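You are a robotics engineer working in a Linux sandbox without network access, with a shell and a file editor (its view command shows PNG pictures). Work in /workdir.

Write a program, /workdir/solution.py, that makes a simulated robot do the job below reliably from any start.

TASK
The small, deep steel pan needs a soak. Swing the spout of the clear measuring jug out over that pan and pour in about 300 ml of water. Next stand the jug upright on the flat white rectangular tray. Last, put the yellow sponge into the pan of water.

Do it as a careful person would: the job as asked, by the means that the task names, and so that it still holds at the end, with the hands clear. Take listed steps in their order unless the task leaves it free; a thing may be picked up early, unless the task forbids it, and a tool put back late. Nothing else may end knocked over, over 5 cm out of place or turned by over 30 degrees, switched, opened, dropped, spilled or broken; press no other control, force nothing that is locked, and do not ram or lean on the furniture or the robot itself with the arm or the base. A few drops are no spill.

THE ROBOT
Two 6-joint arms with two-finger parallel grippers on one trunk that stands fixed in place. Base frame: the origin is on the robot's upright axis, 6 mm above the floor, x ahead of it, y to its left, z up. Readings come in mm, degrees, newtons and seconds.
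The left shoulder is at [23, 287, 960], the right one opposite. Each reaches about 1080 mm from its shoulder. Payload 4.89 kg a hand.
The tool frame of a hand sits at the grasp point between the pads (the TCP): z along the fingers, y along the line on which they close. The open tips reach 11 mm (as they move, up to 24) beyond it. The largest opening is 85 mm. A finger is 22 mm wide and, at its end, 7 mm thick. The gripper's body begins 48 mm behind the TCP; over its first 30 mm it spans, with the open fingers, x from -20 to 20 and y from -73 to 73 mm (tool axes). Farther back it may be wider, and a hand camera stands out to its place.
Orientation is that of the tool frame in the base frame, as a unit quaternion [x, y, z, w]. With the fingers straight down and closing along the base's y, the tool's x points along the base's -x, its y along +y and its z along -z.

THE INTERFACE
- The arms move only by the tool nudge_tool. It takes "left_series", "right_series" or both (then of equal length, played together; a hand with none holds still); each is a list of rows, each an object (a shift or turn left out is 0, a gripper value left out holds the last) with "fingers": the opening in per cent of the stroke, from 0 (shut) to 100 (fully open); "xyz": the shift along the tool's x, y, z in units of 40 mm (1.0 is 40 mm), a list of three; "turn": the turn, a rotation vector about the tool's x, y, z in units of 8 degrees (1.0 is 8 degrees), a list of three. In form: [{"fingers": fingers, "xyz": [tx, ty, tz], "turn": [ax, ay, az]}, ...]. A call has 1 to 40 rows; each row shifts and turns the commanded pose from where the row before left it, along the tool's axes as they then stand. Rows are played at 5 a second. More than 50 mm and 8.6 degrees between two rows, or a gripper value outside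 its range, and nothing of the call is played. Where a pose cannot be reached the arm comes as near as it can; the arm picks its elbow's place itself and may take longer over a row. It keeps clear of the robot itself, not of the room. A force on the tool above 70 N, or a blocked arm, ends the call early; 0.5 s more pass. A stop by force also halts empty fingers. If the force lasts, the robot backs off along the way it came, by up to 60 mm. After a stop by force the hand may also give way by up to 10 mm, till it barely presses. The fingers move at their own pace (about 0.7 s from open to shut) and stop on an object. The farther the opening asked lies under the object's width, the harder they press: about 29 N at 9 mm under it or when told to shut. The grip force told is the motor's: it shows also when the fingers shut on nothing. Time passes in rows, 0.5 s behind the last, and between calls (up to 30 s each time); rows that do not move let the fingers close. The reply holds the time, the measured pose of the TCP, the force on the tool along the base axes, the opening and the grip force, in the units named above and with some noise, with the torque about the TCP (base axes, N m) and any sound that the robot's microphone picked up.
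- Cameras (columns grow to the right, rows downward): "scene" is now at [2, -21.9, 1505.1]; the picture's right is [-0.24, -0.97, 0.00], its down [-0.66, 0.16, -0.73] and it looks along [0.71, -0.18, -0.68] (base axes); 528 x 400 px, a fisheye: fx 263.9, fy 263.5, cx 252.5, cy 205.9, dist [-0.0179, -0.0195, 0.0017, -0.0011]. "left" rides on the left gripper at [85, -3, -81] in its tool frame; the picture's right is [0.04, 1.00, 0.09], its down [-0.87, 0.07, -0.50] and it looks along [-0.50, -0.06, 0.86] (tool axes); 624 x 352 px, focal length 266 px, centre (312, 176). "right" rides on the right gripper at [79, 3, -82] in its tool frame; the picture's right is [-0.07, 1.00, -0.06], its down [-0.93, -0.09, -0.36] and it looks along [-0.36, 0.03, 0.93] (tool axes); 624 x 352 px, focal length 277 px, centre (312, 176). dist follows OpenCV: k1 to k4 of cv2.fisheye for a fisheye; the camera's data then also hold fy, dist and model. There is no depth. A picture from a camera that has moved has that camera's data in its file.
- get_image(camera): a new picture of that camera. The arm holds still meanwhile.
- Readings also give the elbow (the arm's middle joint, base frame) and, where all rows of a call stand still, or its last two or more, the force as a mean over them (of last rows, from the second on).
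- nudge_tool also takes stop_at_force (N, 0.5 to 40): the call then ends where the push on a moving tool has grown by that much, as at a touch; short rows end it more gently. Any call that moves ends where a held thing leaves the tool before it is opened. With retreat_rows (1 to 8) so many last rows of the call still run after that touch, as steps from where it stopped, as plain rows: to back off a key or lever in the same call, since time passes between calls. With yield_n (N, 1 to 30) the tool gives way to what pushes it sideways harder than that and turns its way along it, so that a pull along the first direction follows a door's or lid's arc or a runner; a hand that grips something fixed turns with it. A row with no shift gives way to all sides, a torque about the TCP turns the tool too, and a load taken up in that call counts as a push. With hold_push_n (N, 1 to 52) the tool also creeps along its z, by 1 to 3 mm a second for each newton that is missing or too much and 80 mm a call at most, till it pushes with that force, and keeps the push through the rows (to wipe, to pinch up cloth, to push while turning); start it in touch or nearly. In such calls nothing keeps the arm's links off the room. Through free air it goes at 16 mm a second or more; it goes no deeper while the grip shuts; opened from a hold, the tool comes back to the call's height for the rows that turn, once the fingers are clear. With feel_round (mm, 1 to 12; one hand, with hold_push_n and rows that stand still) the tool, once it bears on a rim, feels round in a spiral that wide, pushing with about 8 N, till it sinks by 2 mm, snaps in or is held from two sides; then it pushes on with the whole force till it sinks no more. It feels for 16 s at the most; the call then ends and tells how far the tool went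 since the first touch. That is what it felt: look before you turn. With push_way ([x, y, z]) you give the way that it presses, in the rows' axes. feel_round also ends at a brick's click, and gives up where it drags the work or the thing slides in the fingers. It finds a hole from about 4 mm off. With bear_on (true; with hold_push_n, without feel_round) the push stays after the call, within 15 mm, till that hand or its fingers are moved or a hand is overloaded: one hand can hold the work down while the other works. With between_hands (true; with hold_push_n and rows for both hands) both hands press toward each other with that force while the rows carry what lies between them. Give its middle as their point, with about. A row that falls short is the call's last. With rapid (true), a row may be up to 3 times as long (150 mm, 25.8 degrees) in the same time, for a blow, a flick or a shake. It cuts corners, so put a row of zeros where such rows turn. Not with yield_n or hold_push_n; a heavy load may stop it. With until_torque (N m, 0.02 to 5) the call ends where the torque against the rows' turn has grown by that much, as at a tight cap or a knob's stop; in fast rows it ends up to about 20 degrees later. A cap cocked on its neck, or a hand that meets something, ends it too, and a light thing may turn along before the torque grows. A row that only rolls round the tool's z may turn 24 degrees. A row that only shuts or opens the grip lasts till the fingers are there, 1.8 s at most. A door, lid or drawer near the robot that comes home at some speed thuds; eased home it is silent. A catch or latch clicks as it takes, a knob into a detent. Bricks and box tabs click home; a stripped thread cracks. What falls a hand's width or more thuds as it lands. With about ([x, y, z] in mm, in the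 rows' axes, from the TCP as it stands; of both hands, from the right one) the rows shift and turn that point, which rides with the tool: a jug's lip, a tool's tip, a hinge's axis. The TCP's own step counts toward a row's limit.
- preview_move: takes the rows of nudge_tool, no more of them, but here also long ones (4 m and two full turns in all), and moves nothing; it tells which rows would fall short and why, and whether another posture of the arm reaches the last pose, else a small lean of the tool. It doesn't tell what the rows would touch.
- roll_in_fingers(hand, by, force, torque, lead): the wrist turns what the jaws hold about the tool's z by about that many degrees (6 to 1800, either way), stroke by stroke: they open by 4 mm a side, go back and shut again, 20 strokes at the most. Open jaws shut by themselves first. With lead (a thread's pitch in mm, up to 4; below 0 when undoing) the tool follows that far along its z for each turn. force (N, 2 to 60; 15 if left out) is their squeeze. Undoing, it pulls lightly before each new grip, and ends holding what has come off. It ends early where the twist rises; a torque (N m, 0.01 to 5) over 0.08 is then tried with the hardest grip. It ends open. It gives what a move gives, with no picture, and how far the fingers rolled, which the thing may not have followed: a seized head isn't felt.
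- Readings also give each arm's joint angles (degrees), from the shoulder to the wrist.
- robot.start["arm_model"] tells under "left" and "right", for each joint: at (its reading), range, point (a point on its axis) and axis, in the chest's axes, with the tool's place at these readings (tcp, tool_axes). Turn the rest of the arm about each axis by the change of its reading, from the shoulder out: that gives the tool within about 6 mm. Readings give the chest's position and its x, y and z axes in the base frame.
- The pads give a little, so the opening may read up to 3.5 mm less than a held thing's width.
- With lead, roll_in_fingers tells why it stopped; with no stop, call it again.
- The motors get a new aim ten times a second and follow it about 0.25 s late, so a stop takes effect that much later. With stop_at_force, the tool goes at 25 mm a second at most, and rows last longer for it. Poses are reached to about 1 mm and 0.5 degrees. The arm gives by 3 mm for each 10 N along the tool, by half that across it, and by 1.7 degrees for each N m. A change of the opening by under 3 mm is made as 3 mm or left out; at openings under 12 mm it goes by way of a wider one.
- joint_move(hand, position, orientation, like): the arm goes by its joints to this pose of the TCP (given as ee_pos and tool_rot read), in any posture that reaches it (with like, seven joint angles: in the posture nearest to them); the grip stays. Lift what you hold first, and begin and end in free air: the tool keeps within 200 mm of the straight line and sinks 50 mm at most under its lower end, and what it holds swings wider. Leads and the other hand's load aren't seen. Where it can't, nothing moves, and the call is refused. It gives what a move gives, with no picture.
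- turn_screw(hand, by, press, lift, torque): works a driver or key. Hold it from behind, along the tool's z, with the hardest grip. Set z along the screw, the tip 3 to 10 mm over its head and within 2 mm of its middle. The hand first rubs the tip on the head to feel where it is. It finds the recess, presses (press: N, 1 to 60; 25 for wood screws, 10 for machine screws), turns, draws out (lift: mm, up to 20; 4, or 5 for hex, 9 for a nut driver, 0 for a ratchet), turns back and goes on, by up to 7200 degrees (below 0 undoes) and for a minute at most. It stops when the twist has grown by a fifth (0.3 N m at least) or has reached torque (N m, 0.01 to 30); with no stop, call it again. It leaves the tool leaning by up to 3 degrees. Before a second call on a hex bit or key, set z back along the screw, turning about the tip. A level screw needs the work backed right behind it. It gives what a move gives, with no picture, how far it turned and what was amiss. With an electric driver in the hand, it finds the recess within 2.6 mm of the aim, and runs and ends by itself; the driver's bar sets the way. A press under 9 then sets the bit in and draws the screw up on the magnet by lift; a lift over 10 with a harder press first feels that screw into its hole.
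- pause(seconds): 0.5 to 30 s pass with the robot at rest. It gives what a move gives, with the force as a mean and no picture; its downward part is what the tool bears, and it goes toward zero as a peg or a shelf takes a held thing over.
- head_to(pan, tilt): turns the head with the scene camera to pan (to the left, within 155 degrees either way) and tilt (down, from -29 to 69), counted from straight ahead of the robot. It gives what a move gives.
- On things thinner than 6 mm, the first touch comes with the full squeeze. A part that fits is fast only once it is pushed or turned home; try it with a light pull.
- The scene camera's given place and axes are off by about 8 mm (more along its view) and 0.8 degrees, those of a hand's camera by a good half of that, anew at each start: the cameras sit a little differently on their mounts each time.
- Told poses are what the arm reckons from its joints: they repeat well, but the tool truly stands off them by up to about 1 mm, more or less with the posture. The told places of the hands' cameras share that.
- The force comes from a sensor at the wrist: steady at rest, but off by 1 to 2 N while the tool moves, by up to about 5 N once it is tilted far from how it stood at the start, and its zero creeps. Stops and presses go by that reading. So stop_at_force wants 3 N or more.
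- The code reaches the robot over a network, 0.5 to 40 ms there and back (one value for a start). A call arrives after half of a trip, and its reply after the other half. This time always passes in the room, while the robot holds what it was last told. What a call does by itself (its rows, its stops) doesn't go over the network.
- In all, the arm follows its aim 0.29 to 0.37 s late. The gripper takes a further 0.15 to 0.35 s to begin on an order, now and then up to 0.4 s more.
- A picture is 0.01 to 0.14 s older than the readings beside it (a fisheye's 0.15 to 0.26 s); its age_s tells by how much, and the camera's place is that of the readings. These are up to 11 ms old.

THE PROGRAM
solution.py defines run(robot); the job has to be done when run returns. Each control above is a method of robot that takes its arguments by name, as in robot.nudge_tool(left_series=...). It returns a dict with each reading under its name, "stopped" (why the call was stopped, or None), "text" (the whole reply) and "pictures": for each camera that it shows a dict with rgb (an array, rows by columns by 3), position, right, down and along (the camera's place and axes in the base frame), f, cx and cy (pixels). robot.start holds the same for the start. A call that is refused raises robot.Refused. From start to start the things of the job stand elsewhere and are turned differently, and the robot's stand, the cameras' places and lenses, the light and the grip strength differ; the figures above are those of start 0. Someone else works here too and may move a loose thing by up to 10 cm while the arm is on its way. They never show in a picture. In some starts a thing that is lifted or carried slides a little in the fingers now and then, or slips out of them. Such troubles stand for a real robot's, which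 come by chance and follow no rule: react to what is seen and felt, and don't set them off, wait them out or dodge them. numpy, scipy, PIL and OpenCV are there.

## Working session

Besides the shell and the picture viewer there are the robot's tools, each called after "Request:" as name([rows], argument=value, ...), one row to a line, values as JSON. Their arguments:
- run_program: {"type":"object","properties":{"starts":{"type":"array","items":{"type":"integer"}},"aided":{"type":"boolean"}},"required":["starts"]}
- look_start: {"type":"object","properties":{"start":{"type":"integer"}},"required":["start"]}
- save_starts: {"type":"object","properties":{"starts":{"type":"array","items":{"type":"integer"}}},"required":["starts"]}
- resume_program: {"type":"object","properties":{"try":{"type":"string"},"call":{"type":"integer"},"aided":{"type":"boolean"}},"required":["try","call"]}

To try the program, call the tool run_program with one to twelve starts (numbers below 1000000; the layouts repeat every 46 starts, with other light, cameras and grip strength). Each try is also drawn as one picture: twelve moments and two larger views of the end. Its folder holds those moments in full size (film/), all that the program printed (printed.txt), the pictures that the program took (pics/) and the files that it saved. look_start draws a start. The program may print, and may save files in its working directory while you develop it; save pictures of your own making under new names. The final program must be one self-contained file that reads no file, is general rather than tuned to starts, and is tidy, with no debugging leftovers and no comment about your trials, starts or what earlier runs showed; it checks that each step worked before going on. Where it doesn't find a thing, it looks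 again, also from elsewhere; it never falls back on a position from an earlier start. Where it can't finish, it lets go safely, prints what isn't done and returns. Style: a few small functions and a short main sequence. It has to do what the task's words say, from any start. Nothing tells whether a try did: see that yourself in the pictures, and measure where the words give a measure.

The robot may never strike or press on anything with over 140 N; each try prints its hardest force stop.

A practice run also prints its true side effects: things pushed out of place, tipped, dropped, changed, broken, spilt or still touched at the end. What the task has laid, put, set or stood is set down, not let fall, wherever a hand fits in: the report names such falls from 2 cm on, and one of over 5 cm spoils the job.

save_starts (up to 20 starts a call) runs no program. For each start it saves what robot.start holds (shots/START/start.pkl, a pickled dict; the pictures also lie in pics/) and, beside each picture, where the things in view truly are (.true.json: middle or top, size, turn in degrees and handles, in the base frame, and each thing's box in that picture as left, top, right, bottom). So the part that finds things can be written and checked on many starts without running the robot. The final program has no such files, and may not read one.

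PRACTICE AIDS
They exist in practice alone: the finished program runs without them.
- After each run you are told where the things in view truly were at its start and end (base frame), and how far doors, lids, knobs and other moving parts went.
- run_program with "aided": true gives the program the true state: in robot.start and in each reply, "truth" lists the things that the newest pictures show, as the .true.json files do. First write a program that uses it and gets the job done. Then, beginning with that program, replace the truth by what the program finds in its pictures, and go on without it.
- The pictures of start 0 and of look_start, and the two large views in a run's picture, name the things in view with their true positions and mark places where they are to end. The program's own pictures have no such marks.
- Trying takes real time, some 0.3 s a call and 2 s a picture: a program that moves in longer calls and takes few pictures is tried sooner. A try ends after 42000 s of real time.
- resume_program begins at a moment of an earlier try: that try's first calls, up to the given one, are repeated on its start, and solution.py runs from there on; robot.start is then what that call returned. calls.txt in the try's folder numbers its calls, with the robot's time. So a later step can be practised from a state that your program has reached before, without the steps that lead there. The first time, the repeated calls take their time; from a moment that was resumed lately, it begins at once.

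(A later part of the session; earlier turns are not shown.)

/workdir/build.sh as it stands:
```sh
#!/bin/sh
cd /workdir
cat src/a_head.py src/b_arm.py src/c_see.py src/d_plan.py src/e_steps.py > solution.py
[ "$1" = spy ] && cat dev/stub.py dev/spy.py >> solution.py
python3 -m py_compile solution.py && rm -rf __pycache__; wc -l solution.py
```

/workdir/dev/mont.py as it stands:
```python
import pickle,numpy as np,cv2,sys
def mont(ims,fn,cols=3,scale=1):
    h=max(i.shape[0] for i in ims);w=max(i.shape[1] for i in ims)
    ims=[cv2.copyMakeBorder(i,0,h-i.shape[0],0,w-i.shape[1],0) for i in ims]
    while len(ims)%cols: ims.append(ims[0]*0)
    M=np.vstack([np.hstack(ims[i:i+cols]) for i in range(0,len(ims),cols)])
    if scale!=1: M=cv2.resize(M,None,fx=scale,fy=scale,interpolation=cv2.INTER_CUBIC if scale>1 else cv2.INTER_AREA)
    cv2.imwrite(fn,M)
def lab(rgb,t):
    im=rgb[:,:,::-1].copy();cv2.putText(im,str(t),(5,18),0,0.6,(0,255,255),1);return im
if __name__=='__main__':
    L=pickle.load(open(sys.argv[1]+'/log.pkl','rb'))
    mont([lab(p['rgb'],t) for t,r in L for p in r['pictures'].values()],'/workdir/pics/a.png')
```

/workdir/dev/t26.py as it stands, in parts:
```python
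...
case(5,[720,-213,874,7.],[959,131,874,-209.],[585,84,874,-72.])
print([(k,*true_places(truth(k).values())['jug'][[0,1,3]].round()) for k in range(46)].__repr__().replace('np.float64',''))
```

```bash
cd /workdir; cat dev/stub.py dev/spy.py; cat dev/mkinject.py; tail -120 solution.py
```

```text
def true_places(things):
    out={}
    for t in things:
        n=t['name']
        if 'corners' in t:
            c=np.array(t['corners']); e=max((c[1]-c[0]+c[2]-c[3],c[2]-c[1]+c[3]-c[0]),key=np.linalg.norm)
            b=bearing(np.array(t['centre'])); out['sponge' if 'sponge' in n else n]=np.array([*t['centre'][:2],t['top_z']-35,b+wrap(bearing(e)-b,180)])
        elif 'foot_top_z' in t:
            p=np.array([*t['centre'][:2],t['foot_top_z'][0],t['yaw']],float)
            if 'jug' in n:
                p[:3]-=16.5*heading(t['yaw']); out['jug']=p
            elif 'small pan' in n: out['pan']=p
            elif 'white tray' in n: out['tray']=p
            else: out[n]=p
    return out


import pickle,sys,time
np.set_printoptions(suppress=True,precision=1,linewidth=200)
LOG=[];PER={'jug':360,'pan':180,'tray':180,'sponge':180}
OUT=open('spy.txt','w');_print=print
def print(*a):
    _print(*a,file=OUT)
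    if not a[0].startswith(('  L','  T')): _print(*a)
class Spy:
    def __init__(s,robot):
        s.r=robot; s.start=robot.start; s.Refused=robot.Refused; s.T=true_places(robot.start.get('truth',[])); s.raw={}; s.n=0; s.F=[]; s.last=robot.start
    def __getattr__(s,name):
        def call(**kw):
            x=getattr(s.r,name)(**kw); s.n+=1
            if 'clock' in x: s.last=x
            extra=[l for l in x['text'].split('\n') if not l.startswith(('left_','right_','chest','head','clock','left joints','right joints','taken','stops so'))]
            extra=[l for l in extra if 'hardest' not in l and 'as much as was asked' not in l]
            if extra: print('  NOTE',s.n,extra)
            held=any(h.hold is not None or h.read('gripper_width')<50 for h in B[0].hands.values()) if B else 0
            for k,v in true_places(x.get('truth',[])).items():
                if k in s.T and np.linalg.norm(v[:2]-s.T[k][:2])>3 and 'dirty' not in k and 'cup' not in k and not(held and k in('jug','sponge')): print('  MOVED',s.n,s.last['clock'],k,s.T[k].round(),v.round())
                s.T[k]=v
            s.raw.update({t['name']:t for t in x.get('truth',[])})
            if name=='pause': s.F=getattr(s,'F',[])[-7:]+[[x.get(c+'_mean force',[0,0,0])[2] for c in SIDES]]
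            if name=='get_image':
                f=sys._getframe(2);tag=f.f_code.co_name+':'+f.f_locals.get('name','')
                LOG.append((tag,dict(x,n=s.n,T=dict(s.T),raw=dict(s.raw),width={c:s.last[c+'_gripper_width'] for c in SIDES},tool={c:pose(s.last[c+'_ee_pos'],Rotation.from_quat(s.last[c+'_tool_rot']).as_matrix()) for c in SIDES})))
            return x
        return call
B=[];_init=Bench.__init__
def init(s,r): _init(s,r);B.append(s)
Bench.__init__=init
_locate=locate
def locate(views,name,*a):
    p,s=_locate(views,name,*a);R=B[0].robot;who=sys._getframe(1).f_code.co_name
    if name!='mug':
        e=p[:4]-R.T.get(name,0);e[3]=wrap(e[3],PER[name])
        print('  L',R.n,who,name,len(views),e,p[4:],round(s,2),[round(float(MATCH[name](v,p[None],1)[0]),2) for v in views] if len(views)>1 else '')
    return p,s
def traced(name,owner=None):
    f=getattr(owner,name) if owner else globals()[name]
    def g(*a,**k):
        r=f(*a,**k);R=B[0].robot
        print('  T',R.n,R.last['clock'],name,(r.side,round(r.score,1),r.hold[:3,3],r.hold[:3,2]*10,'up' if r.hold[2,0]>0 else 'dn',r.goal if r.goal.ndim==1 else place_of(r.goal[-1])) if isinstance(r,Plan) else (round(r),(-np.mean(R.F,0)[SIDES.index(a[0].side)]/.00981).round()) if name=='weigh' else r if name!='grip' else (r,float(a[0].read('finger_force')),round(a[0].aim[2,3]-B[0].table)));return r
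    setattr(owner,name,g) if owner else globals().__setitem__(name,g)
traced('needed');traced('weigh',Hand);traced('grip',Hand)
_stand=stand_jug
def stand_jug(b):
    "stand"
    a=b.places.get('jug');_stand(b);print('  AMOUNT by level',round(water(a[4])-water(b.places['jug'][4])),'by weight',round(300-b.owed),'from',round(water(a[4])))
_run=run
def run(robot):
    R=Spy(robot)
    try: _run(R)
    finally: pickle.dump(LOG,open('log.pkl','wb'));OUT.close()
# usage: mkinject.py layout:case ...   appends fault injection to the spy build
import sys
from fake import *
M={}
for a in sys.argv[1:]:
    k,c=a.split(':');T=true_places(truth(int(k)%46).values());M[c+'#'+k]=[*T['jug'][:2].round().tolist(),*T['tray'][:2].round().tolist()]
open('/workdir/solution.py','a').write('\nCASES=%r\n'%M+open('/workdir/dev/inject.py').read())
        n=t['name']
        if 'corners' in t:
            c=np.array(t['corners']); e=max((c[1]-c[0]+c[2]-c[3],c[2]-c[1]+c[3]-c[0]),key=np.linalg.norm)
            b=bearing(np.array(t['centre'])); out['sponge' if 'sponge' in n else n]=np.array([*t['centre'][:2],t['top_z']-35,b+wrap(bearing(e)-b,180)])
        elif 'foot_top_z' in t:
            p=np.array([*t['centre'][:2],t['foot_top_z'][0],t['yaw']],float)
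            if 'jug' in n:
                p[:3]-=16.5*heading(t['yaw']); out['jug']=p
            elif 'small pan' in n: out['pan']=p
            elif 'white tray' in n: out['tray']=p
            else: out[n]=p
    return out


import pickle,sys,time
np.set_printoptions(suppress=True,precision=1,linewidth=200)
LOG=[];PER={'jug':360,'pan':180,'tray':180,'sponge':180}
OUT=open('spy.txt','w');_print=print
def print(*a):
    _print(*a,file=OUT)
    if not a[0].startswith(('  L','  T')): _print(*a)
class Spy:
    def __init__(s,robot):
        s.r=robot; s.start=robot.start; s.Refused=robot.Refused; s.T=true_places(robot.start.get('truth',[])); s.raw={}; s.n=0; s.F=[]; s.last=robot.start
    def __getattr__(s,name):
        def call(**kw):
            x=getattr(s.r,name)(**kw); s.n+=1
            if 'clock' in x: s.last=x
            extra=[l for l in x['text'].split('\n') if not l.startswith(('left_','right_','chest','head','clock','left joints','right joints','taken','stops so'))]
            extra=[l for l in extra if 'hardest' not in l and 'as much as was asked' not in l]
            if extra: print('  NOTE',s.n,extra)
            held=any(h.hold is not None or h.read('gripper_width')<50 for h in B[0].hands.values()) if B else 0
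            for k,v in true_places(x.get('truth',[])).items():
                if k in s.T and np.linalg.norm(v[:2]-s.T[k][:2])>3 and 'dirty' not in k and 'cup' not in k and not(held and k in('jug','sponge')): print('  MOVED',s.n,s.last['clock'],k,s.T[k].round(),v.round())
                s.T[k]=v
            s.raw.update({t['name']:t for t in x.get('truth',[])})
            if name=='pause': s.F=getattr(s,'F',[])[-7:]+[[x.get(c+'_mean force',[0,0,0])[2] for c in SIDES]]
            if name=='get_image':
                f=sys._getframe(2);tag=f.f_code.co_name+':'+f.f_locals.get('name','')
                LOG.append((tag,dict(x,n=s.n,T=dict(s.T),raw=dict(s.raw),width={c:s.last[c+'_gripper_width'] for c in SIDES},tool={c:pose(s.last[c+'_ee_pos'],Rotation.from_quat(s.last[c+'_tool_rot']).as_matrix()) for c in SIDES})))
            return x
        return call
B=[];_init=Bench.__init__
def init(s,r): _init(s,r);B.append(s)
Bench.__init__=init
_locate=locate
def locate(views,name,*a):
    p,s=_locate(views,name,*a);R=B[0].robot;who=sys._getframe(1).f_code.co_name
    if name!='mug':
        e=p[:4]-R.T.get(name,0);e[3]=wrap(e[3],PER[name])
        print('  L',R.n,who,name,len(views),e,p[4:],round(s,2),[round(float(MATCH[name](v,p[None],1)[0]),2) for v in views] if len(views)>1 else '')
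    return p,s
def traced(name,owner=None):
    f=getattr(owner,name) if owner else globals()[name]
    def g(*a,**k):
        r=f(*a,**k);R=B[0].robot
        print('  T',R.n,R.last['clock'],name,(r.side,round(r.score,1),r.hold[:3,3],r.hold[:3,2]*10,'up' if r.hold[2,0]>0 else 'dn',r.goal if r.goal.ndim==1 else place_of(r.goal[-1])) if isinstance(r,Plan) else (round(r),(-np.mean(R.F,0)[SIDES.index(a[0].side)]/.00981).round()) if name=='weigh' else r if name!='grip' else (r,float(a[0].read('finger_force')),round(a[0].aim[2,3]-B[0].table)));return r
    setattr(owner,name,g) if owner else globals().__setitem__(name,g)
traced('needed');traced('weigh',Hand);traced('grip',Hand)
_stand=stand_jug
def stand_jug(b):
    "stand"
    a=b.places.get('jug');_stand(b);print('  AMOUNT by level',round(water(a[4])-water(b.places['jug'][4])),'by weight',round(300-b.owed),'from',round(water(a[4])))
_run=run
def run(robot):
    R=Spy(robot)
    try: _run(R)
    finally: pickle.dump(LOG,open('log.pkl','wb'));OUT.close()

CASES={'none#29': [698.0, -180.0, 650.0, 90.0], 'none#38': [569.0, -335.0, 589.0, -44.0], 'panA#28': [563.0, -224.0, 566.0, 10.0], 'panC#39': [600.0, -274.0, 564.0, 110.0], 'panB#43': [534.0, -229.0, 513.0, 181.0], 'none#140': [654.0, -112.0, 547.0, 211.0], 'none#149': [530.0, -118.0, 566.0, 121.0], 'none#139': [658.0, -103.0, 607.0, 196.0], 'none#40': [687.0, 247.0, 482.0, 507.0], 'none#44': [749.0, -81.0, 511.0, -33.0], 'none#163': [547.0, -233.0, 652.0, 25.0], 'panD#183': [684.0, -277.0, 592.0, 173.0]}
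ST={}
def case():
    if 'c' not in ST:
        T=B[0].robot.T;v=np.array([*T['jug'][:2],*T['tray'][:2]]);ST['c']=min(CASES,key=lambda c:np.linalg.norm(v-CASES[c])).split('#')[0];print('CASE '+ST['c'])
    return ST['c']
def once(c,nth=1):
    if case()!=c: return False
    ST[c+'n']=ST.get(c+'n',0)+1
    if ST[c+'n']==nth: print('INJECT '+c,B[0].robot.n);return True
def shift(b,name,way,d,a=0):
    for D in (b.places,b.rough):
        D[name][:3]+=d*heading(bearing(D[name])+way);D[name][3]+=a
_find=Bench.find
def find(b,hand,name,guess=None):
    p=_find(b,hand,name,guess)
    if name=='jug' and once('jugA'): shift(b,name,60,70,10)
    if name=='jug' and once('jugB'): shift(b,name,200,32,-15)
    if name=='sponge' and once('sponge'): shift(b,name,-110,55,15)
    if name=='sponge' and once('panC'): shift(b,'pan',-100,60,10)
    if name=='sponge' and once('panD'): shift(b,'pan',-100,62,0)
    return p
Bench.find=find
_chk=Bench.check_unmoved
def chk(b,name,hand=None):
    if name=='pan' and once('panA'): shift(b,name,-110,70,10);return
    if name=='pan' and once('panB',3): shift(b,name,-110,70,10)
    if name=='tray' and once('trayA'): shift(b,name,-30,70,10);return
    if name=='tray' and case()=='trayB':
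        if once('trayB'): shift(b,name,-90,60,0)
        return
    if name=='pan' and hand and case()=='panD': return
    return _chk(b,name,hand)
Bench.check_unmoved=chk
def drop(h):
    h.grip(75);h.grip(40);h.hold=None;raise Trouble('the load slipped out of the fingers')
_lay=lay_in_pan
def lay_in_pan(b,hand,dip):
    if once('dropA'): drop(hand)
    for c,f in (('dropB',.3),('dropC',.55)):
        if once(c):
            over=within_reach(hand.side,raised(dip[0],20));hand.travel(pose(hand.aim[:3,3]+UP*60,over[:3,:3]),b.table)
            hand.follow([pose((1-f)*hand.aim[:3,3]+f*over[:3,3],over[:3,:3])],25,5);drop(hand)
    _lay(b,hand,dip)
_holds=handle_holds
def handle_holds():
    if case()!='flat': yield from _holds();return
    for way,up in product((90,-90),(False,True)):
        for pitch in (32,) if sys._getframe(2).f_code.co_name!='plan_turn' else (38,46):
            axes=tool_axes(way,pitch,up);yield pose(np.array([HANDLE_OUT,0,105-0.45*pitch])-13*axes[:,2],axes)
ATTEMPTS=3
```

```bash
cd /workdir; for d in runs/021_*; do echo "== $d $(ls $d/pics | tail -1)"; cat $d/printed.txt; done; ps aux | grep -c solution; ps aux | grep solution | head -5; cat dev/shown.py
```

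```text
== runs/021_start139 096_scene.png
CASE none
  AMOUNT by level 303 by weight 300 from 483
== runs/021_start140 123_scene.png
CASE none
  AMOUNT by level 325 by weight 300 from 366
== runs/021_start149 105_left.png
CASE none
  AMOUNT by level 302 by weight 300 from 462
== runs/021_start163 104_right.png
CASE none
  AMOUNT by level 322 by weight 300 from 449
== runs/021_start183 096_scene.png
CASE panD
  AMOUNT by level 300 by weight 300 from 391
== runs/021_start28 149_scene.png
CASE panA
INJECT panA 27
Trouble: the pan seems to have been moved.
  AMOUNT by level 306 by weight 300 from 376
== runs/021_start29 099_left.png
CASE none
  AMOUNT by level 311 by weight 300 from 375
== runs/021_start38 097_scene.png
CASE none
  AMOUNT by level 391 by weight 300 from 424
== runs/021_start39 099_left.png
CASE panC
  AMOUNT by level 301 by weight 300 from 403
== runs/021_start40 101_left.png
CASE none
  AMOUNT by level 308 by weight 300 from 498
== runs/021_start43 099_right.png
CASE panB
INJECT panB 50
Trouble: the pan seems to have been moved.
== runs/021_start44 098_scene.png
CASE none
  AMOUNT by level 292 by weight 300 from 384
1
agent     9302  0.0  0.0   4320  2588 ?        S    17:36   0:00 grep solution
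import sys,pickle
sys.path.insert(0,'/workdir/dev')
from mont import *
ims=[]
for a in sys.argv[3:]:
    r,ns=a.split(':');L=pickle.load(open(f'/workdir/runs/{r}/log.pkl','rb'));ns=ns.split(',')
    ims+=[lab(p['rgb'],f"{r} {x.get('n')} {t}") for t,x in L for p in x['pictures'].values() if str(x.get('n')) in ns or t in ns]
mont(ims,'/workdir/pics/a.png',int(sys.argv[1]),float(sys.argv[2]))
```

```bash
cd /workdir; sh build.sh; cat dev/amount.py; ls runs/021_start38/pics | grep png; cd dev; python3 amount.py ../runs/021_start38 ../runs/021_start140 ../runs/021_start163
```

```text
1046 solution.py
import sys,glob,json
for f in ('a_head','b_arm','c_see','d_plan'): exec(open(f'/workdir/src/{f}.py').read())
from mont import *
ims=[]
for r in sys.argv[1:]:
    calls=[l.split()[-1] for l in open(r+'/calls.txt')];files=sorted(glob.glob(r+'/pics/*.png'))[3:]
    idx=[i for i,c in enumerate(calls) if c=='get_image'];ps=[i for i,c in enumerate(calls) if c=='pause']
    H=[(i,f) for i,f in zip(idx,files) if 'scene' not in f]
    def load(f):
        p={k:np.array(v) if isinstance(v,list) else v for k,v in json.load(open(f[:-3]+'json')).items()};p['rgb']=cv2.imread(f)[...,::-1].copy();return p
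    lv=[];row=[]
    for fs,g in (([f for i,f in H if i<ps[0]][-4:-2],65),([f for i,f in H if i>ps[-1]][:2],33)):
        V=[View(load(f)) for f in fs];t=(V[1].pose@[0,-36,300,1])[:3]-UP*100
        p,s=locate(V[::-1],'jug',np.array([*t,0,g]),[30,30,18,180,23]);lv.append(p[4])
        c=V[1].pixels(place_pose(p[:4])[None],ring([bore(p[4])]*3,p[4],12)[:,0])[0];im=np.pad(V[1].picture['rgb'],((100,100),(100,100),(0,0)))
        for q in c: cv2.circle(im,(int(q.real+100.5),int(q.imag+100.5)),1,(255,0,0),-1)
        x,y=int(c.real.mean())+100,int(c.imag.mean())+110;row.append(im[y-85:y+85,x-80:x+80])
    row.append(cv2.resize(load(files[-1])['rgb'][20:280,182:442],(170,170)))
    ml=round(water(lv[0])-water(lv[1]));print(r.split('_')[-1],np.round(lv,1),ml,flush=True);ims.append(lab(np.hstack(row),f"{r.split('_')[-1]} {ml} ml"))
mont(ims,'/workdir/pics/a.png',3,1.05)
000_left.png
000_right.png
000_scene.png
005_scene.png
008_left.png
010_left.png
013_left.png
015_left.png
018_left.png
020_left.png
024_right.png
027_right.png
036_scene.png
048_scene.png
064_scene.png
080_scene.png
082_scene.png
091_right.png
093_right.png
097_scene.pngTraceback (most recent call last):
  File "/workdir/dev/amount.py", line 6, in <module>
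    calls=[l.split()[-1] for l in open(r+'/calls.txt')];files=sorted(glob.glob(r+'/pics/*.png'))[3:]
                                  ~~~~^^^^^^^^^^^^^^^^
FileNotFoundError: [Errno 2] No such file or directory: '../runs/021_start38/calls.txt'
```

```bash
cd /workdir/dev; python3 -c "
from mont import *
import cv2
ims=[lab(cv2.imread(f'/workdir/runs/021_start38/pics/{n}.png')[...,::-1].copy(),n) for n in ('018_left','020_left','091_right','093_right')]
mont(ims,'/workdir/pics/a.png',2,1.3)"
```

```text
(no output)
```

View /workdir/pics/a.png

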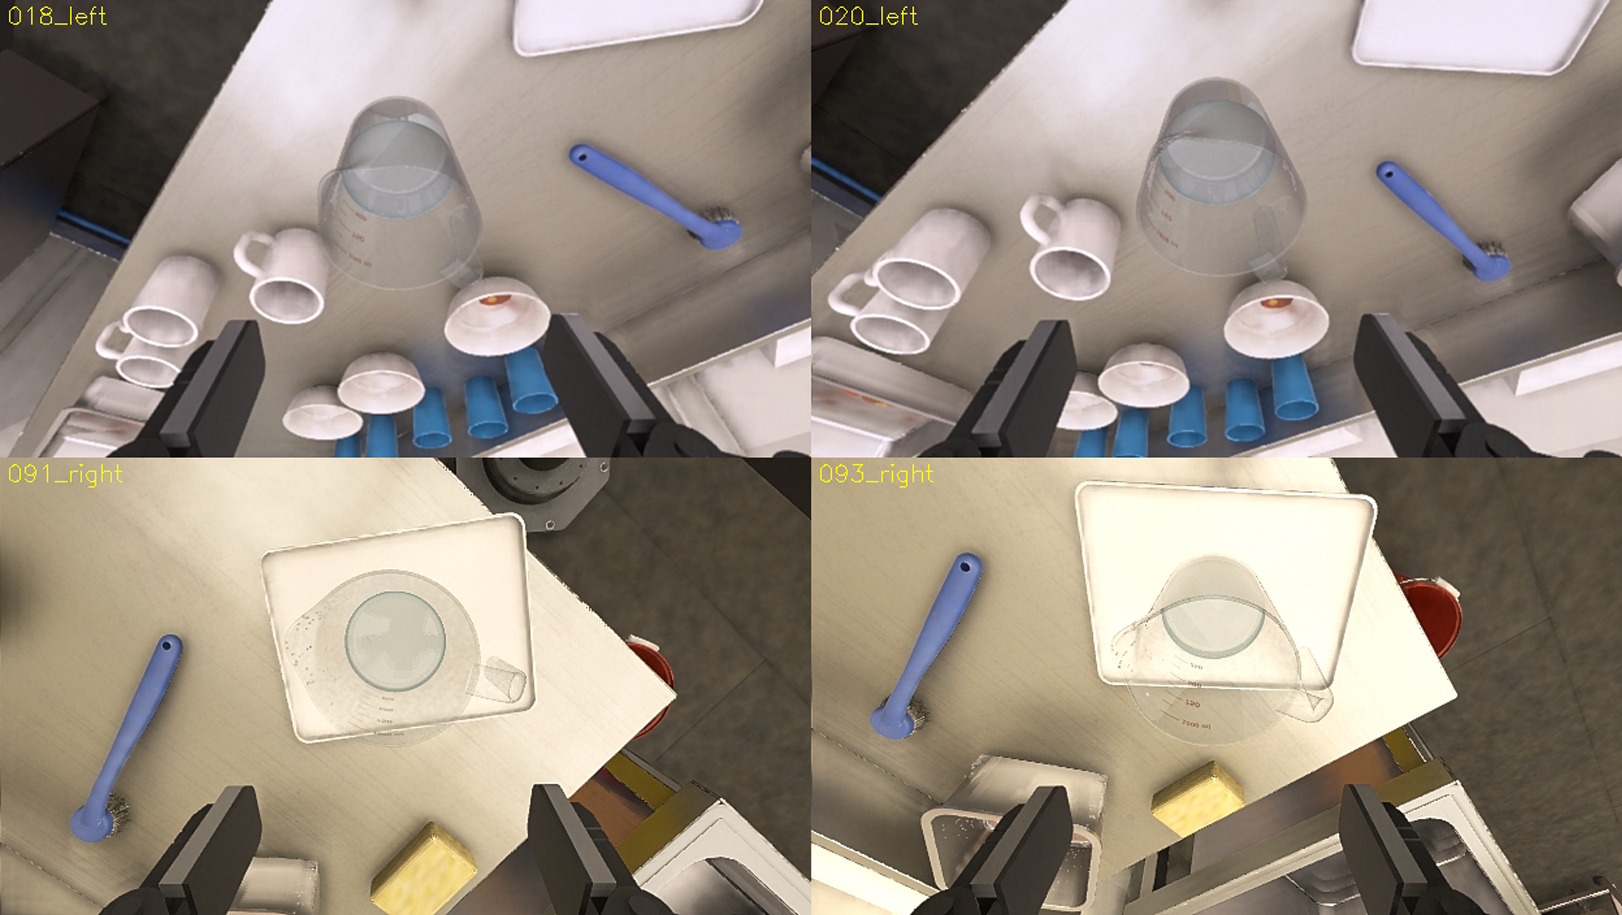

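Request:
run_program(starts=[121,130,120,131,135,186,195,185,132,136,209,229])

```text
start 121: the program ran to its end; ended at 232 s after 104 calls; force stops 0; side effects: none; picture: runs/022_start121/film.png
truly, at the start (base frame, mm): measuring jug middle [685.0, -190.0, 945.0], turned -141.0 degrees; sauce-stained small pan middle [944.0, 98.0, 922.0], turned -94.0 degrees; flat white tray middle [650.0, 90.0, 878.0], turned -7.0 degrees; yellow sponge middle [829.0, 279.0, 890.0]
truly, at the end (base frame, mm): measuring jug middle [650.0, 78.0, 949.0], turned -107.0 degrees; sauce-stained small pan middle [944.0, 98.0, 922.0], turned -94.0 degrees; flat white tray middle [650.0, 90.0, 878.0], turned -7.0 degrees; yellow sponge middle [938.0, 100.0, 894.0]
Done.

start 130: the program ran to its end; ended at 247 s after 105 calls; force stops 0; side effects: none; picture: runs/022_start130/film.png
truly, at the start (base frame, mm): measuring jug middle [585.0, -338.0, 957.0], turned -12.0 degrees; sauce-stained small pan middle [968.0, -5.0, 935.0], turned 122.0 degrees; flat white tray middle [589.0, -44.0, 891.0], turned -137.0 degrees; yellow sponge middle [802.0, 131.0, 902.0]
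truly, at the end (base frame, mm): measuring jug middle [590.0, -32.0, 961.0], turned 109.0 degrees; sauce-stained small pan middle [968.0, -5.0, 935.0], turned 122.0 degrees; flat white tray middle [589.0, -44.0, 891.0], turned -137.0 degrees; yellow sponge middle [965.0, 8.0, 906.0]
Done.

start 120: the program ran to its end; ended at 241 s after 104 calls; force stops 0; side effects: none; picture: runs/022_start120/film.png
truly, at the start (base frame, mm): measuring jug middle [552.0, -237.0, 950.0], turned -129.0 degrees; sauce-stained small pan middle [948.0, 0.0, 927.0], turned 121.0 degrees; flat white tray middle [566.0, 10.0, 883.0], turned -92.0 degrees; yellow sponge middle [797.0, 177.0, 895.0]
truly, at the end (base frame, mm): measuring jug middle [560.0, -2.0, 954.0], turned -108.0 degrees; sauce-stained small pan middle [948.0, 0.0, 927.0], turned 121.0 degrees; flat white tray middle [566.0, 10.0, 883.0], turned -92.0 degrees; yellow sponge middle [948.0, 3.0, 899.0]
Done.

start 131: the program ran to its end; ended at 235 s after 104 calls; force stops 0; side effects: none; picture: runs/022_start131/film.png
truly, at the start (base frame, mm): measuring jug middle [584.0, -271.0, 954.0], turned 169.0 degrees; sauce-stained small pan middle [920.0, 72.0, 931.0], turned 16.0 degrees; flat white tray middle [564.0, 110.0, 887.0], turned 2.0 degrees; yellow sponge middle [795.0, 249.0, 899.0]
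truly, at the end (base frame, mm): measuring jug middle [571.0, 97.0, 958.0], turned -109.0 degrees; sauce-stained small pan middle [920.0, 72.0, 931.0], turned 16.0 degrees; flat white tray middle [564.0, 110.0, 887.0], turned 2.0 degrees; yellow sponge middle [913.0, 73.0, 903.0]
Done.

start 135: the program ran to its end; ended at 240 s after 105 calls; force stops 0; side effects: none; picture: runs/022_start135/film.png
truly, at the start (base frame, mm): measuring jug middle [538.0, -213.0, 943.0], turned 77.0 degrees; sauce-stained small pan middle [934.0, 100.0, 921.0], turned -105.0 degrees; flat white tray middle [513.0, 181.0, 877.0], turned -177.0 degrees; yellow sponge middle [757.0, 273.0, 889.0]
truly, at the end (base frame, mm): measuring jug middle [504.0, 198.0, 947.0], turned 122.0 degrees; sauce-stained small pan middle [934.0, 100.0, 921.0], turned -105.0 degrees; flat white tray middle [513.0, 181.0, 877.0], turned -177.0 degrees; yellow sponge middle [928.0, 102.0, 893.0]
Done.

start 186: the program ran to its end; ended at 314 s after 126 calls; force stops 0; side effects: none; picture: runs/022_start186/film.png
truly, at the start (base frame, mm): measuring jug middle [665.0, -124.0, 962.0], turned -49.0 degrees; sauce-stained small pan middle [1012.0, 170.0, 939.0], turned -81.0 degrees; flat white tray middle [547.0, 211.0, 895.0], turned -18.0 degrees; yellow sponge middle [792.0, 279.0, 907.0]
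truly, at the end (base frame, mm): measuring jug middle [551.0, 201.0, 966.0], turned -79.0 degrees; sauce-stained small pan middle [1012.0, 170.0, 939.0], turned -81.0 degrees; flat white tray middle [547.0, 211.0, 895.0], turned -18.0 degrees; yellow sponge middle [1005.0, 162.0, 911.0]
Done.

start 195: the program ran to its end; ended at 236 s after 104 calls; force stops 0; side effects: none; picture: runs/022_start195/film.png
truly, at the start (base frame, mm): measuring jug middle [546.0, -123.0, 951.0], turned -17.0 degrees; sauce-stained small pan middle [878.0, 7.0, 928.0], turned -88.0 degrees; flat white tray middle [566.0, 121.0, 884.0], turned -121.0 degrees; yellow sponge middle [804.0, 191.0, 896.0]; dirty crew mug middle [549.0, -468.0, 921.0], turned -126.0 degrees
truly, at the end (base frame, mm): measuring jug middle [560.0, 107.0, 955.0], turned -106.0 degrees; sauce-stained small pan middle [878.0, 7.0, 928.0], turned -88.0 degrees; flat white tray middle [566.0, 121.0, 884.0], turned -121.0 degrees; yellow sponge middle [873.0, 5.0, 900.0]
Done.

start 185: the program ran to its end; ended at 305 s after 137 calls; force stops 0; side effects: none; picture: runs/022_start185/film.png
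truly, at the start (base frame, mm): measuring jug middle [652.0, -88.0, 955.0], turned 113.0 degrees; sauce-stained small pan middle [986.0, 225.0, 933.0], turned 118.0 degrees; flat white tray middle [607.0, 196.0, 889.0], turned 20.0 degrees; yellow sponge middle [803.0, 309.0, 901.0]
truly, at the end (base frame, mm): measuring jug middle [617.0, 201.0, 959.0], turned 44.0 degrees; sauce-stained small pan middle [986.0, 225.0, 933.0], turned 118.0 degrees; flat white tray middle [607.0, 196.0, 889.0], turned 20.0 degrees; yellow sponge middle [984.0, 219.0, 905.0]
Trouble: the pan seems to have been moved.
Done.

start 132: the program ran to its end; ended at 229 s after 104 calls; force stops 0; side effects: none; picture: runs/022_start132/film.png
truly, at the start (base frame, mm): measuring jug middle [682.0, 262.0, 952.0], turned 107.0 degrees; sauce-stained small pan middle [704.0, 788.0, 929.0], turned -126.0 degrees; flat white tray middle [483.0, 507.0, 885.0], turned 42.0 degrees; yellow sponge middle [525.0, 711.0, 897.0]
truly, at the end (base frame, mm): measuring jug middle [490.0, 519.0, 956.0], turned 64.0 degrees; sauce-stained small pan middle [704.0, 788.0, 929.0], turned -126.0 degrees; flat white tray middle [483.0, 507.0, 885.0], turned 42.0 degrees; yellow sponge middle [706.0, 787.0, 901.0]
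Done.

start 136: the program ran to its end; ended at 256 s after 106 calls; force stops 0; side effects: none; picture: runs/022_start136/film.png
truly, at the start (base frame, mm): measuring jug middle [739.0, -68.0, 960.0], turned 126.0 degrees; sauce-stained small pan middle [982.0, 60.0, 937.0], turned 74.0 degrees; flat white tray middle [511.0, -33.0, 893.0], turned -5.0 degrees; yellow sponge middle [795.0, 98.0, 905.0]
truly, at the end (base frame, mm): measuring jug middle [509.0, -18.0, 964.0], turned 122.0 degrees; sauce-stained small pan middle [982.0, 60.0, 937.0], turned 74.0 degrees; flat white tray middle [511.0, -34.0, 893.0], turned -5.0 degrees; yellow sponge middle [984.0, 60.0, 909.0]
Done.

start 209: the program ran to its end; ended at 245 s after 106 calls; force stops 0; side effects: none; picture: runs/022_start209/film.png
truly, at the start (base frame, mm): measuring jug middle [534.0, -223.0, 946.0], turned 141.0 degrees; sauce-stained small pan middle [903.0, -49.0, 923.0], turned -179.0 degrees; flat white tray middle [652.0, 25.0, 879.0], turned 84.0 degrees; yellow sponge middle [821.0, 150.0, 891.0]; dirty crew mug middle [568.0, -433.0, 916.0], turned -110.0 degrees
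truly, at the end (base frame, mm): measuring jug middle [654.0, 10.0, 950.0], turned -109.0 degrees; sauce-stained small pan middle [903.0, -49.0, 923.0], turned -179.0 degrees; flat white tray middle [652.0, 25.0, 879.0], turned 84.0 degrees; yellow sponge middle [910.0, -58.0, 895.0]
Done.

start 229: the program ran to its end; ended at 250 s after 105 calls; force stops 0; side effects: none; picture: runs/022_start229/film.png
truly, at the start (base frame, mm): measuring jug middle [668.0, -282.0, 945.0], turned -162.0 degrees; sauce-stained small pan middle [1012.0, 88.0, 922.0], turned -145.0 degrees; flat white tray middle [592.0, 173.0, 878.0], turned -102.0 degrees; yellow sponge middle [811.0, 231.0, 890.0]
truly, at the end (base frame, mm): measuring jug middle [595.0, 162.0, 949.0], turned -91.0 degrees; sauce-stained small pan middle [1012.0, 88.0, 922.0], turned -145.0 degrees; flat white tray middle [592.0, 173.0, 878.0], turned -102.0 degrees; yellow sponge middle [1011.0, 83.0, 894.0]
Done.
```

```bash
cd /workdir; cp solution.py dev/solution_022.py; cd dev; python3 amount.py ../runs/022_*
```

```text
start120 [62.2 23.2] 325
start121 [52.5 14.9] 308
start130 [66.5 27.8] 326
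start131 [57.2 12.1] 370
start132 [62.6 22.4] 334
start135 [54.7 19. ] 294
start136 [66.9 29. ] 320
start185 [52.1 11. ] 335
start186 [56.8 19. ] 312
start195 [51.7 13.6] 312
start209 [56.3 19.4] 305
start229 [66.4 26.7] 333
```

View /workdir/pics/a.png

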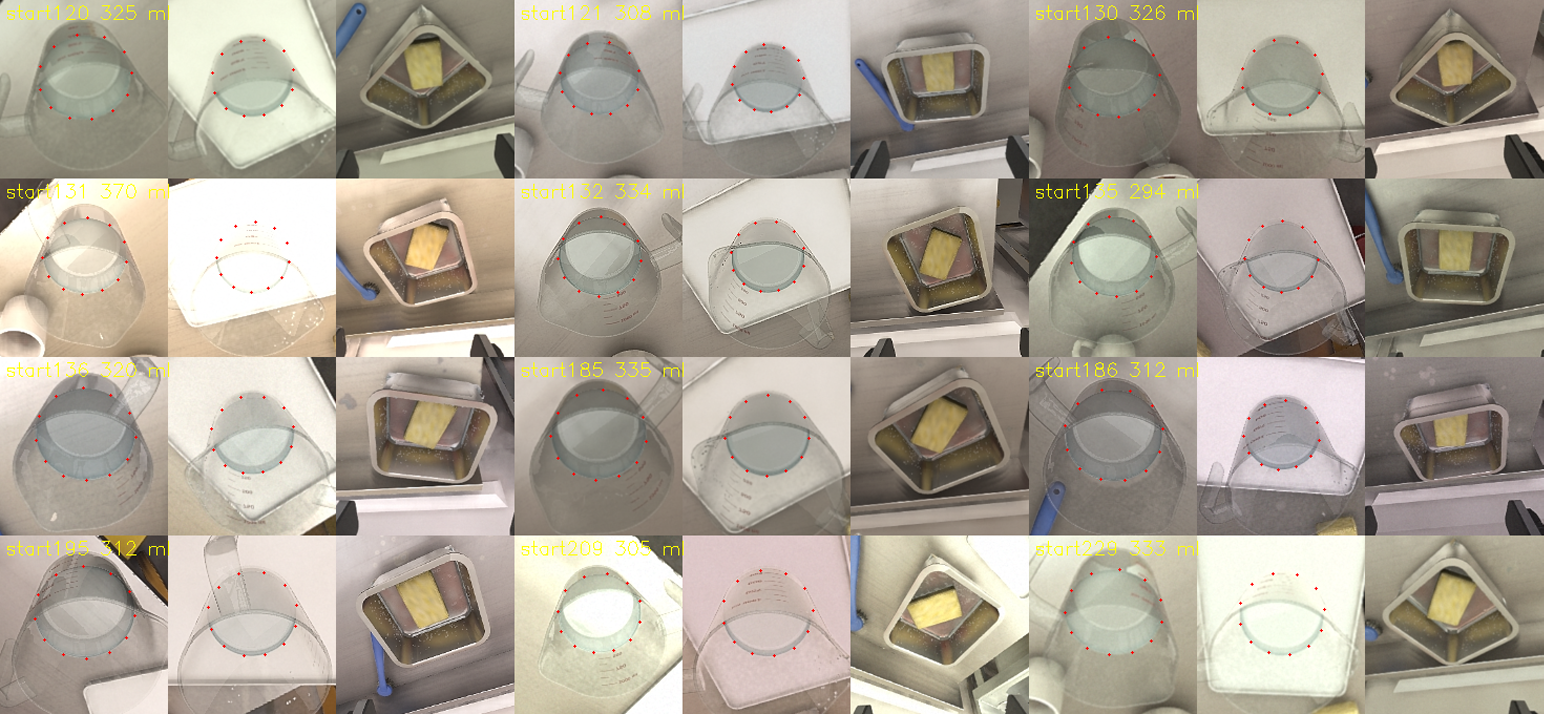

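```bash
cd /workdir; for d in runs/019_* runs/017_* runs/016_*; do [ -f $d/spy.txt ] && echo "$d $(grep -h ' weigh ' $d/spy.txt | sed 's/.*weigh//; s/np.float64//g' | tr '\n' ' ') $(grep -h AMOUNT $d/spy.txt)"; done; ls runs/022_start131 runs/022_start131/pics | grep -v json | tr '\n' ' '; cat runs/022_start131/pics/000_left.json; head -5 runs/022_start131/calls.txt
```

```text
runs/019_start0  (576, (515.0))  (387, (403.0))  (288, (272.0))    AMOUNT by level 321 by weight 300 from 484
runs/019_start14  (586, (854.0))  (421, (676.0))  (308, (576.0))    AMOUNT by level 283 by weight 300 from 417
runs/019_start28  (495, (286.0))  (310, (88.0))  (222, (15.0))    AMOUNT by level 308 by weight 300 from 376
runs/019_start29  
runs/019_start30  (725, (780.0))  (488, (647.0))  (405, (516.0))    AMOUNT by level 327 by weight 300 from 495
runs/019_start32  (652, (755.0))  (456, (581.0))  (336, (504.0))    AMOUNT by level 318 by weight 300 from 469
runs/019_start34  (621, (556.0))  (453, (432.0))  (328, (298.0))    AMOUNT by level 301 by weight 300 from 458
runs/019_start36  (629, (785.0))  (442, (602.0))  (328, (415.0))    AMOUNT by level 305 by weight 300 from 463
runs/019_start37  (689, (898.0))  (507, (716.0))  (379, (622.0))    AMOUNT by level 321 by weight 300 from 480
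runs/019_start38  (588, (635.0))  (389, (514.0))  (287, (370.0))    AMOUNT by level 391 by weight 300 from 424
runs/019_start39  (620, (583.0))  (433, (401.0))  (322, (293.0))    AMOUNT by level 310 by weight 300 from 395
runs/019_start45  (611, (494.0))  (403, (296.0))  (309, (281.0))    AMOUNT by level 305 by weight 300 from 398
runs/017_start100  (594, (627.0))  (405, (498.0))  (325, (335.0))    AMOUNT by level 305 by weight 300 from 397
runs/017_start102  (577, (357.0))  (421, (242.0))  (308, (147.0))    AMOUNT by level 306 by weight 300 from 439
runs/017_start103  (667, (780.0))  (467, (635.0))  (368, (493.0))    AMOUNT by level 301 by weight 300 from 490
runs/017_start104  (555, (582.0))  (365, (421.0))  (275, (309.0))    AMOUNT by level 313 by weight 300 from 375
runs/017_start24  (555, (416.0))  (355, (354.0))  (252, (243.0))    AMOUNT by level 286 by weight 300 from 369
runs/017_start41  (654, (632.0))  (484, (477.0))  (379, (407.0))    AMOUNT by level 289 by weight 300 from 488
runs/017_start94  (638, (593.0))  (444, (475.0))  (358, (339.0))    AMOUNT by level 306 by weight 300 from 404
runs/017_start95  (621, (459.0))  (414, (304.0))  (323, (225.0))    AMOUNT by level 290 by weight 300 from 404
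runs/017_start96  (476, (404.0))  (308, (238.0))  (204, (108.0))    AMOUNT by level 313 by weight 300 from 374
runs/017_start97  (581, (825.0))  (382, (700.0))  (300, (580.0))    AMOUNT by level 319 by weight 300 from 372
runs/017_start98  (651, (776.0))  (468, (618.0))  (363, (550.0))    AMOUNT by level 307 by weight 300 from 454
runs/017_start99  (540, (883.0))  (353, (658.0))  (260, (567.0))    AMOUNT by level 313 by weight 300 from 407
runs/022_start131: calls.txt film film.png pics printed.txt solution.py  runs/022_start131/pics: 000_left.png 000_right.png 000_scene.png 005_scene.png 008_left.png 010_left.png 013_left.png 015_left.png 018_left.png 020_left.png 023_left.png 026_left.png 035_scene.png 047_scene.png 063_scene.png 079_scene.png 081_scene.png 090_left.png 092_left.png 096_scene.png 099_left.png 101_left.png 103_left.png 105_left.png 108_left.png 110_left.png 118_left.png 124_left.png 126_left.png {"position": [270.5, 162.6, 1353.1], "right": [-0.067, 0.9972, 0.0318], "down": [0.9105, 0.0481, 0.4108], "along": [0.4081, 0.0565, -0.9112], "f": 259.5, "cx": 312.0, "cy": 176.0, "age_s": 0.016}1 3.3 s nudge_tool
2 6.4 s nudge_tool
3 7.6 s head_to
4 7.7 s get_image
5 17.3 s nudge_tool
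```

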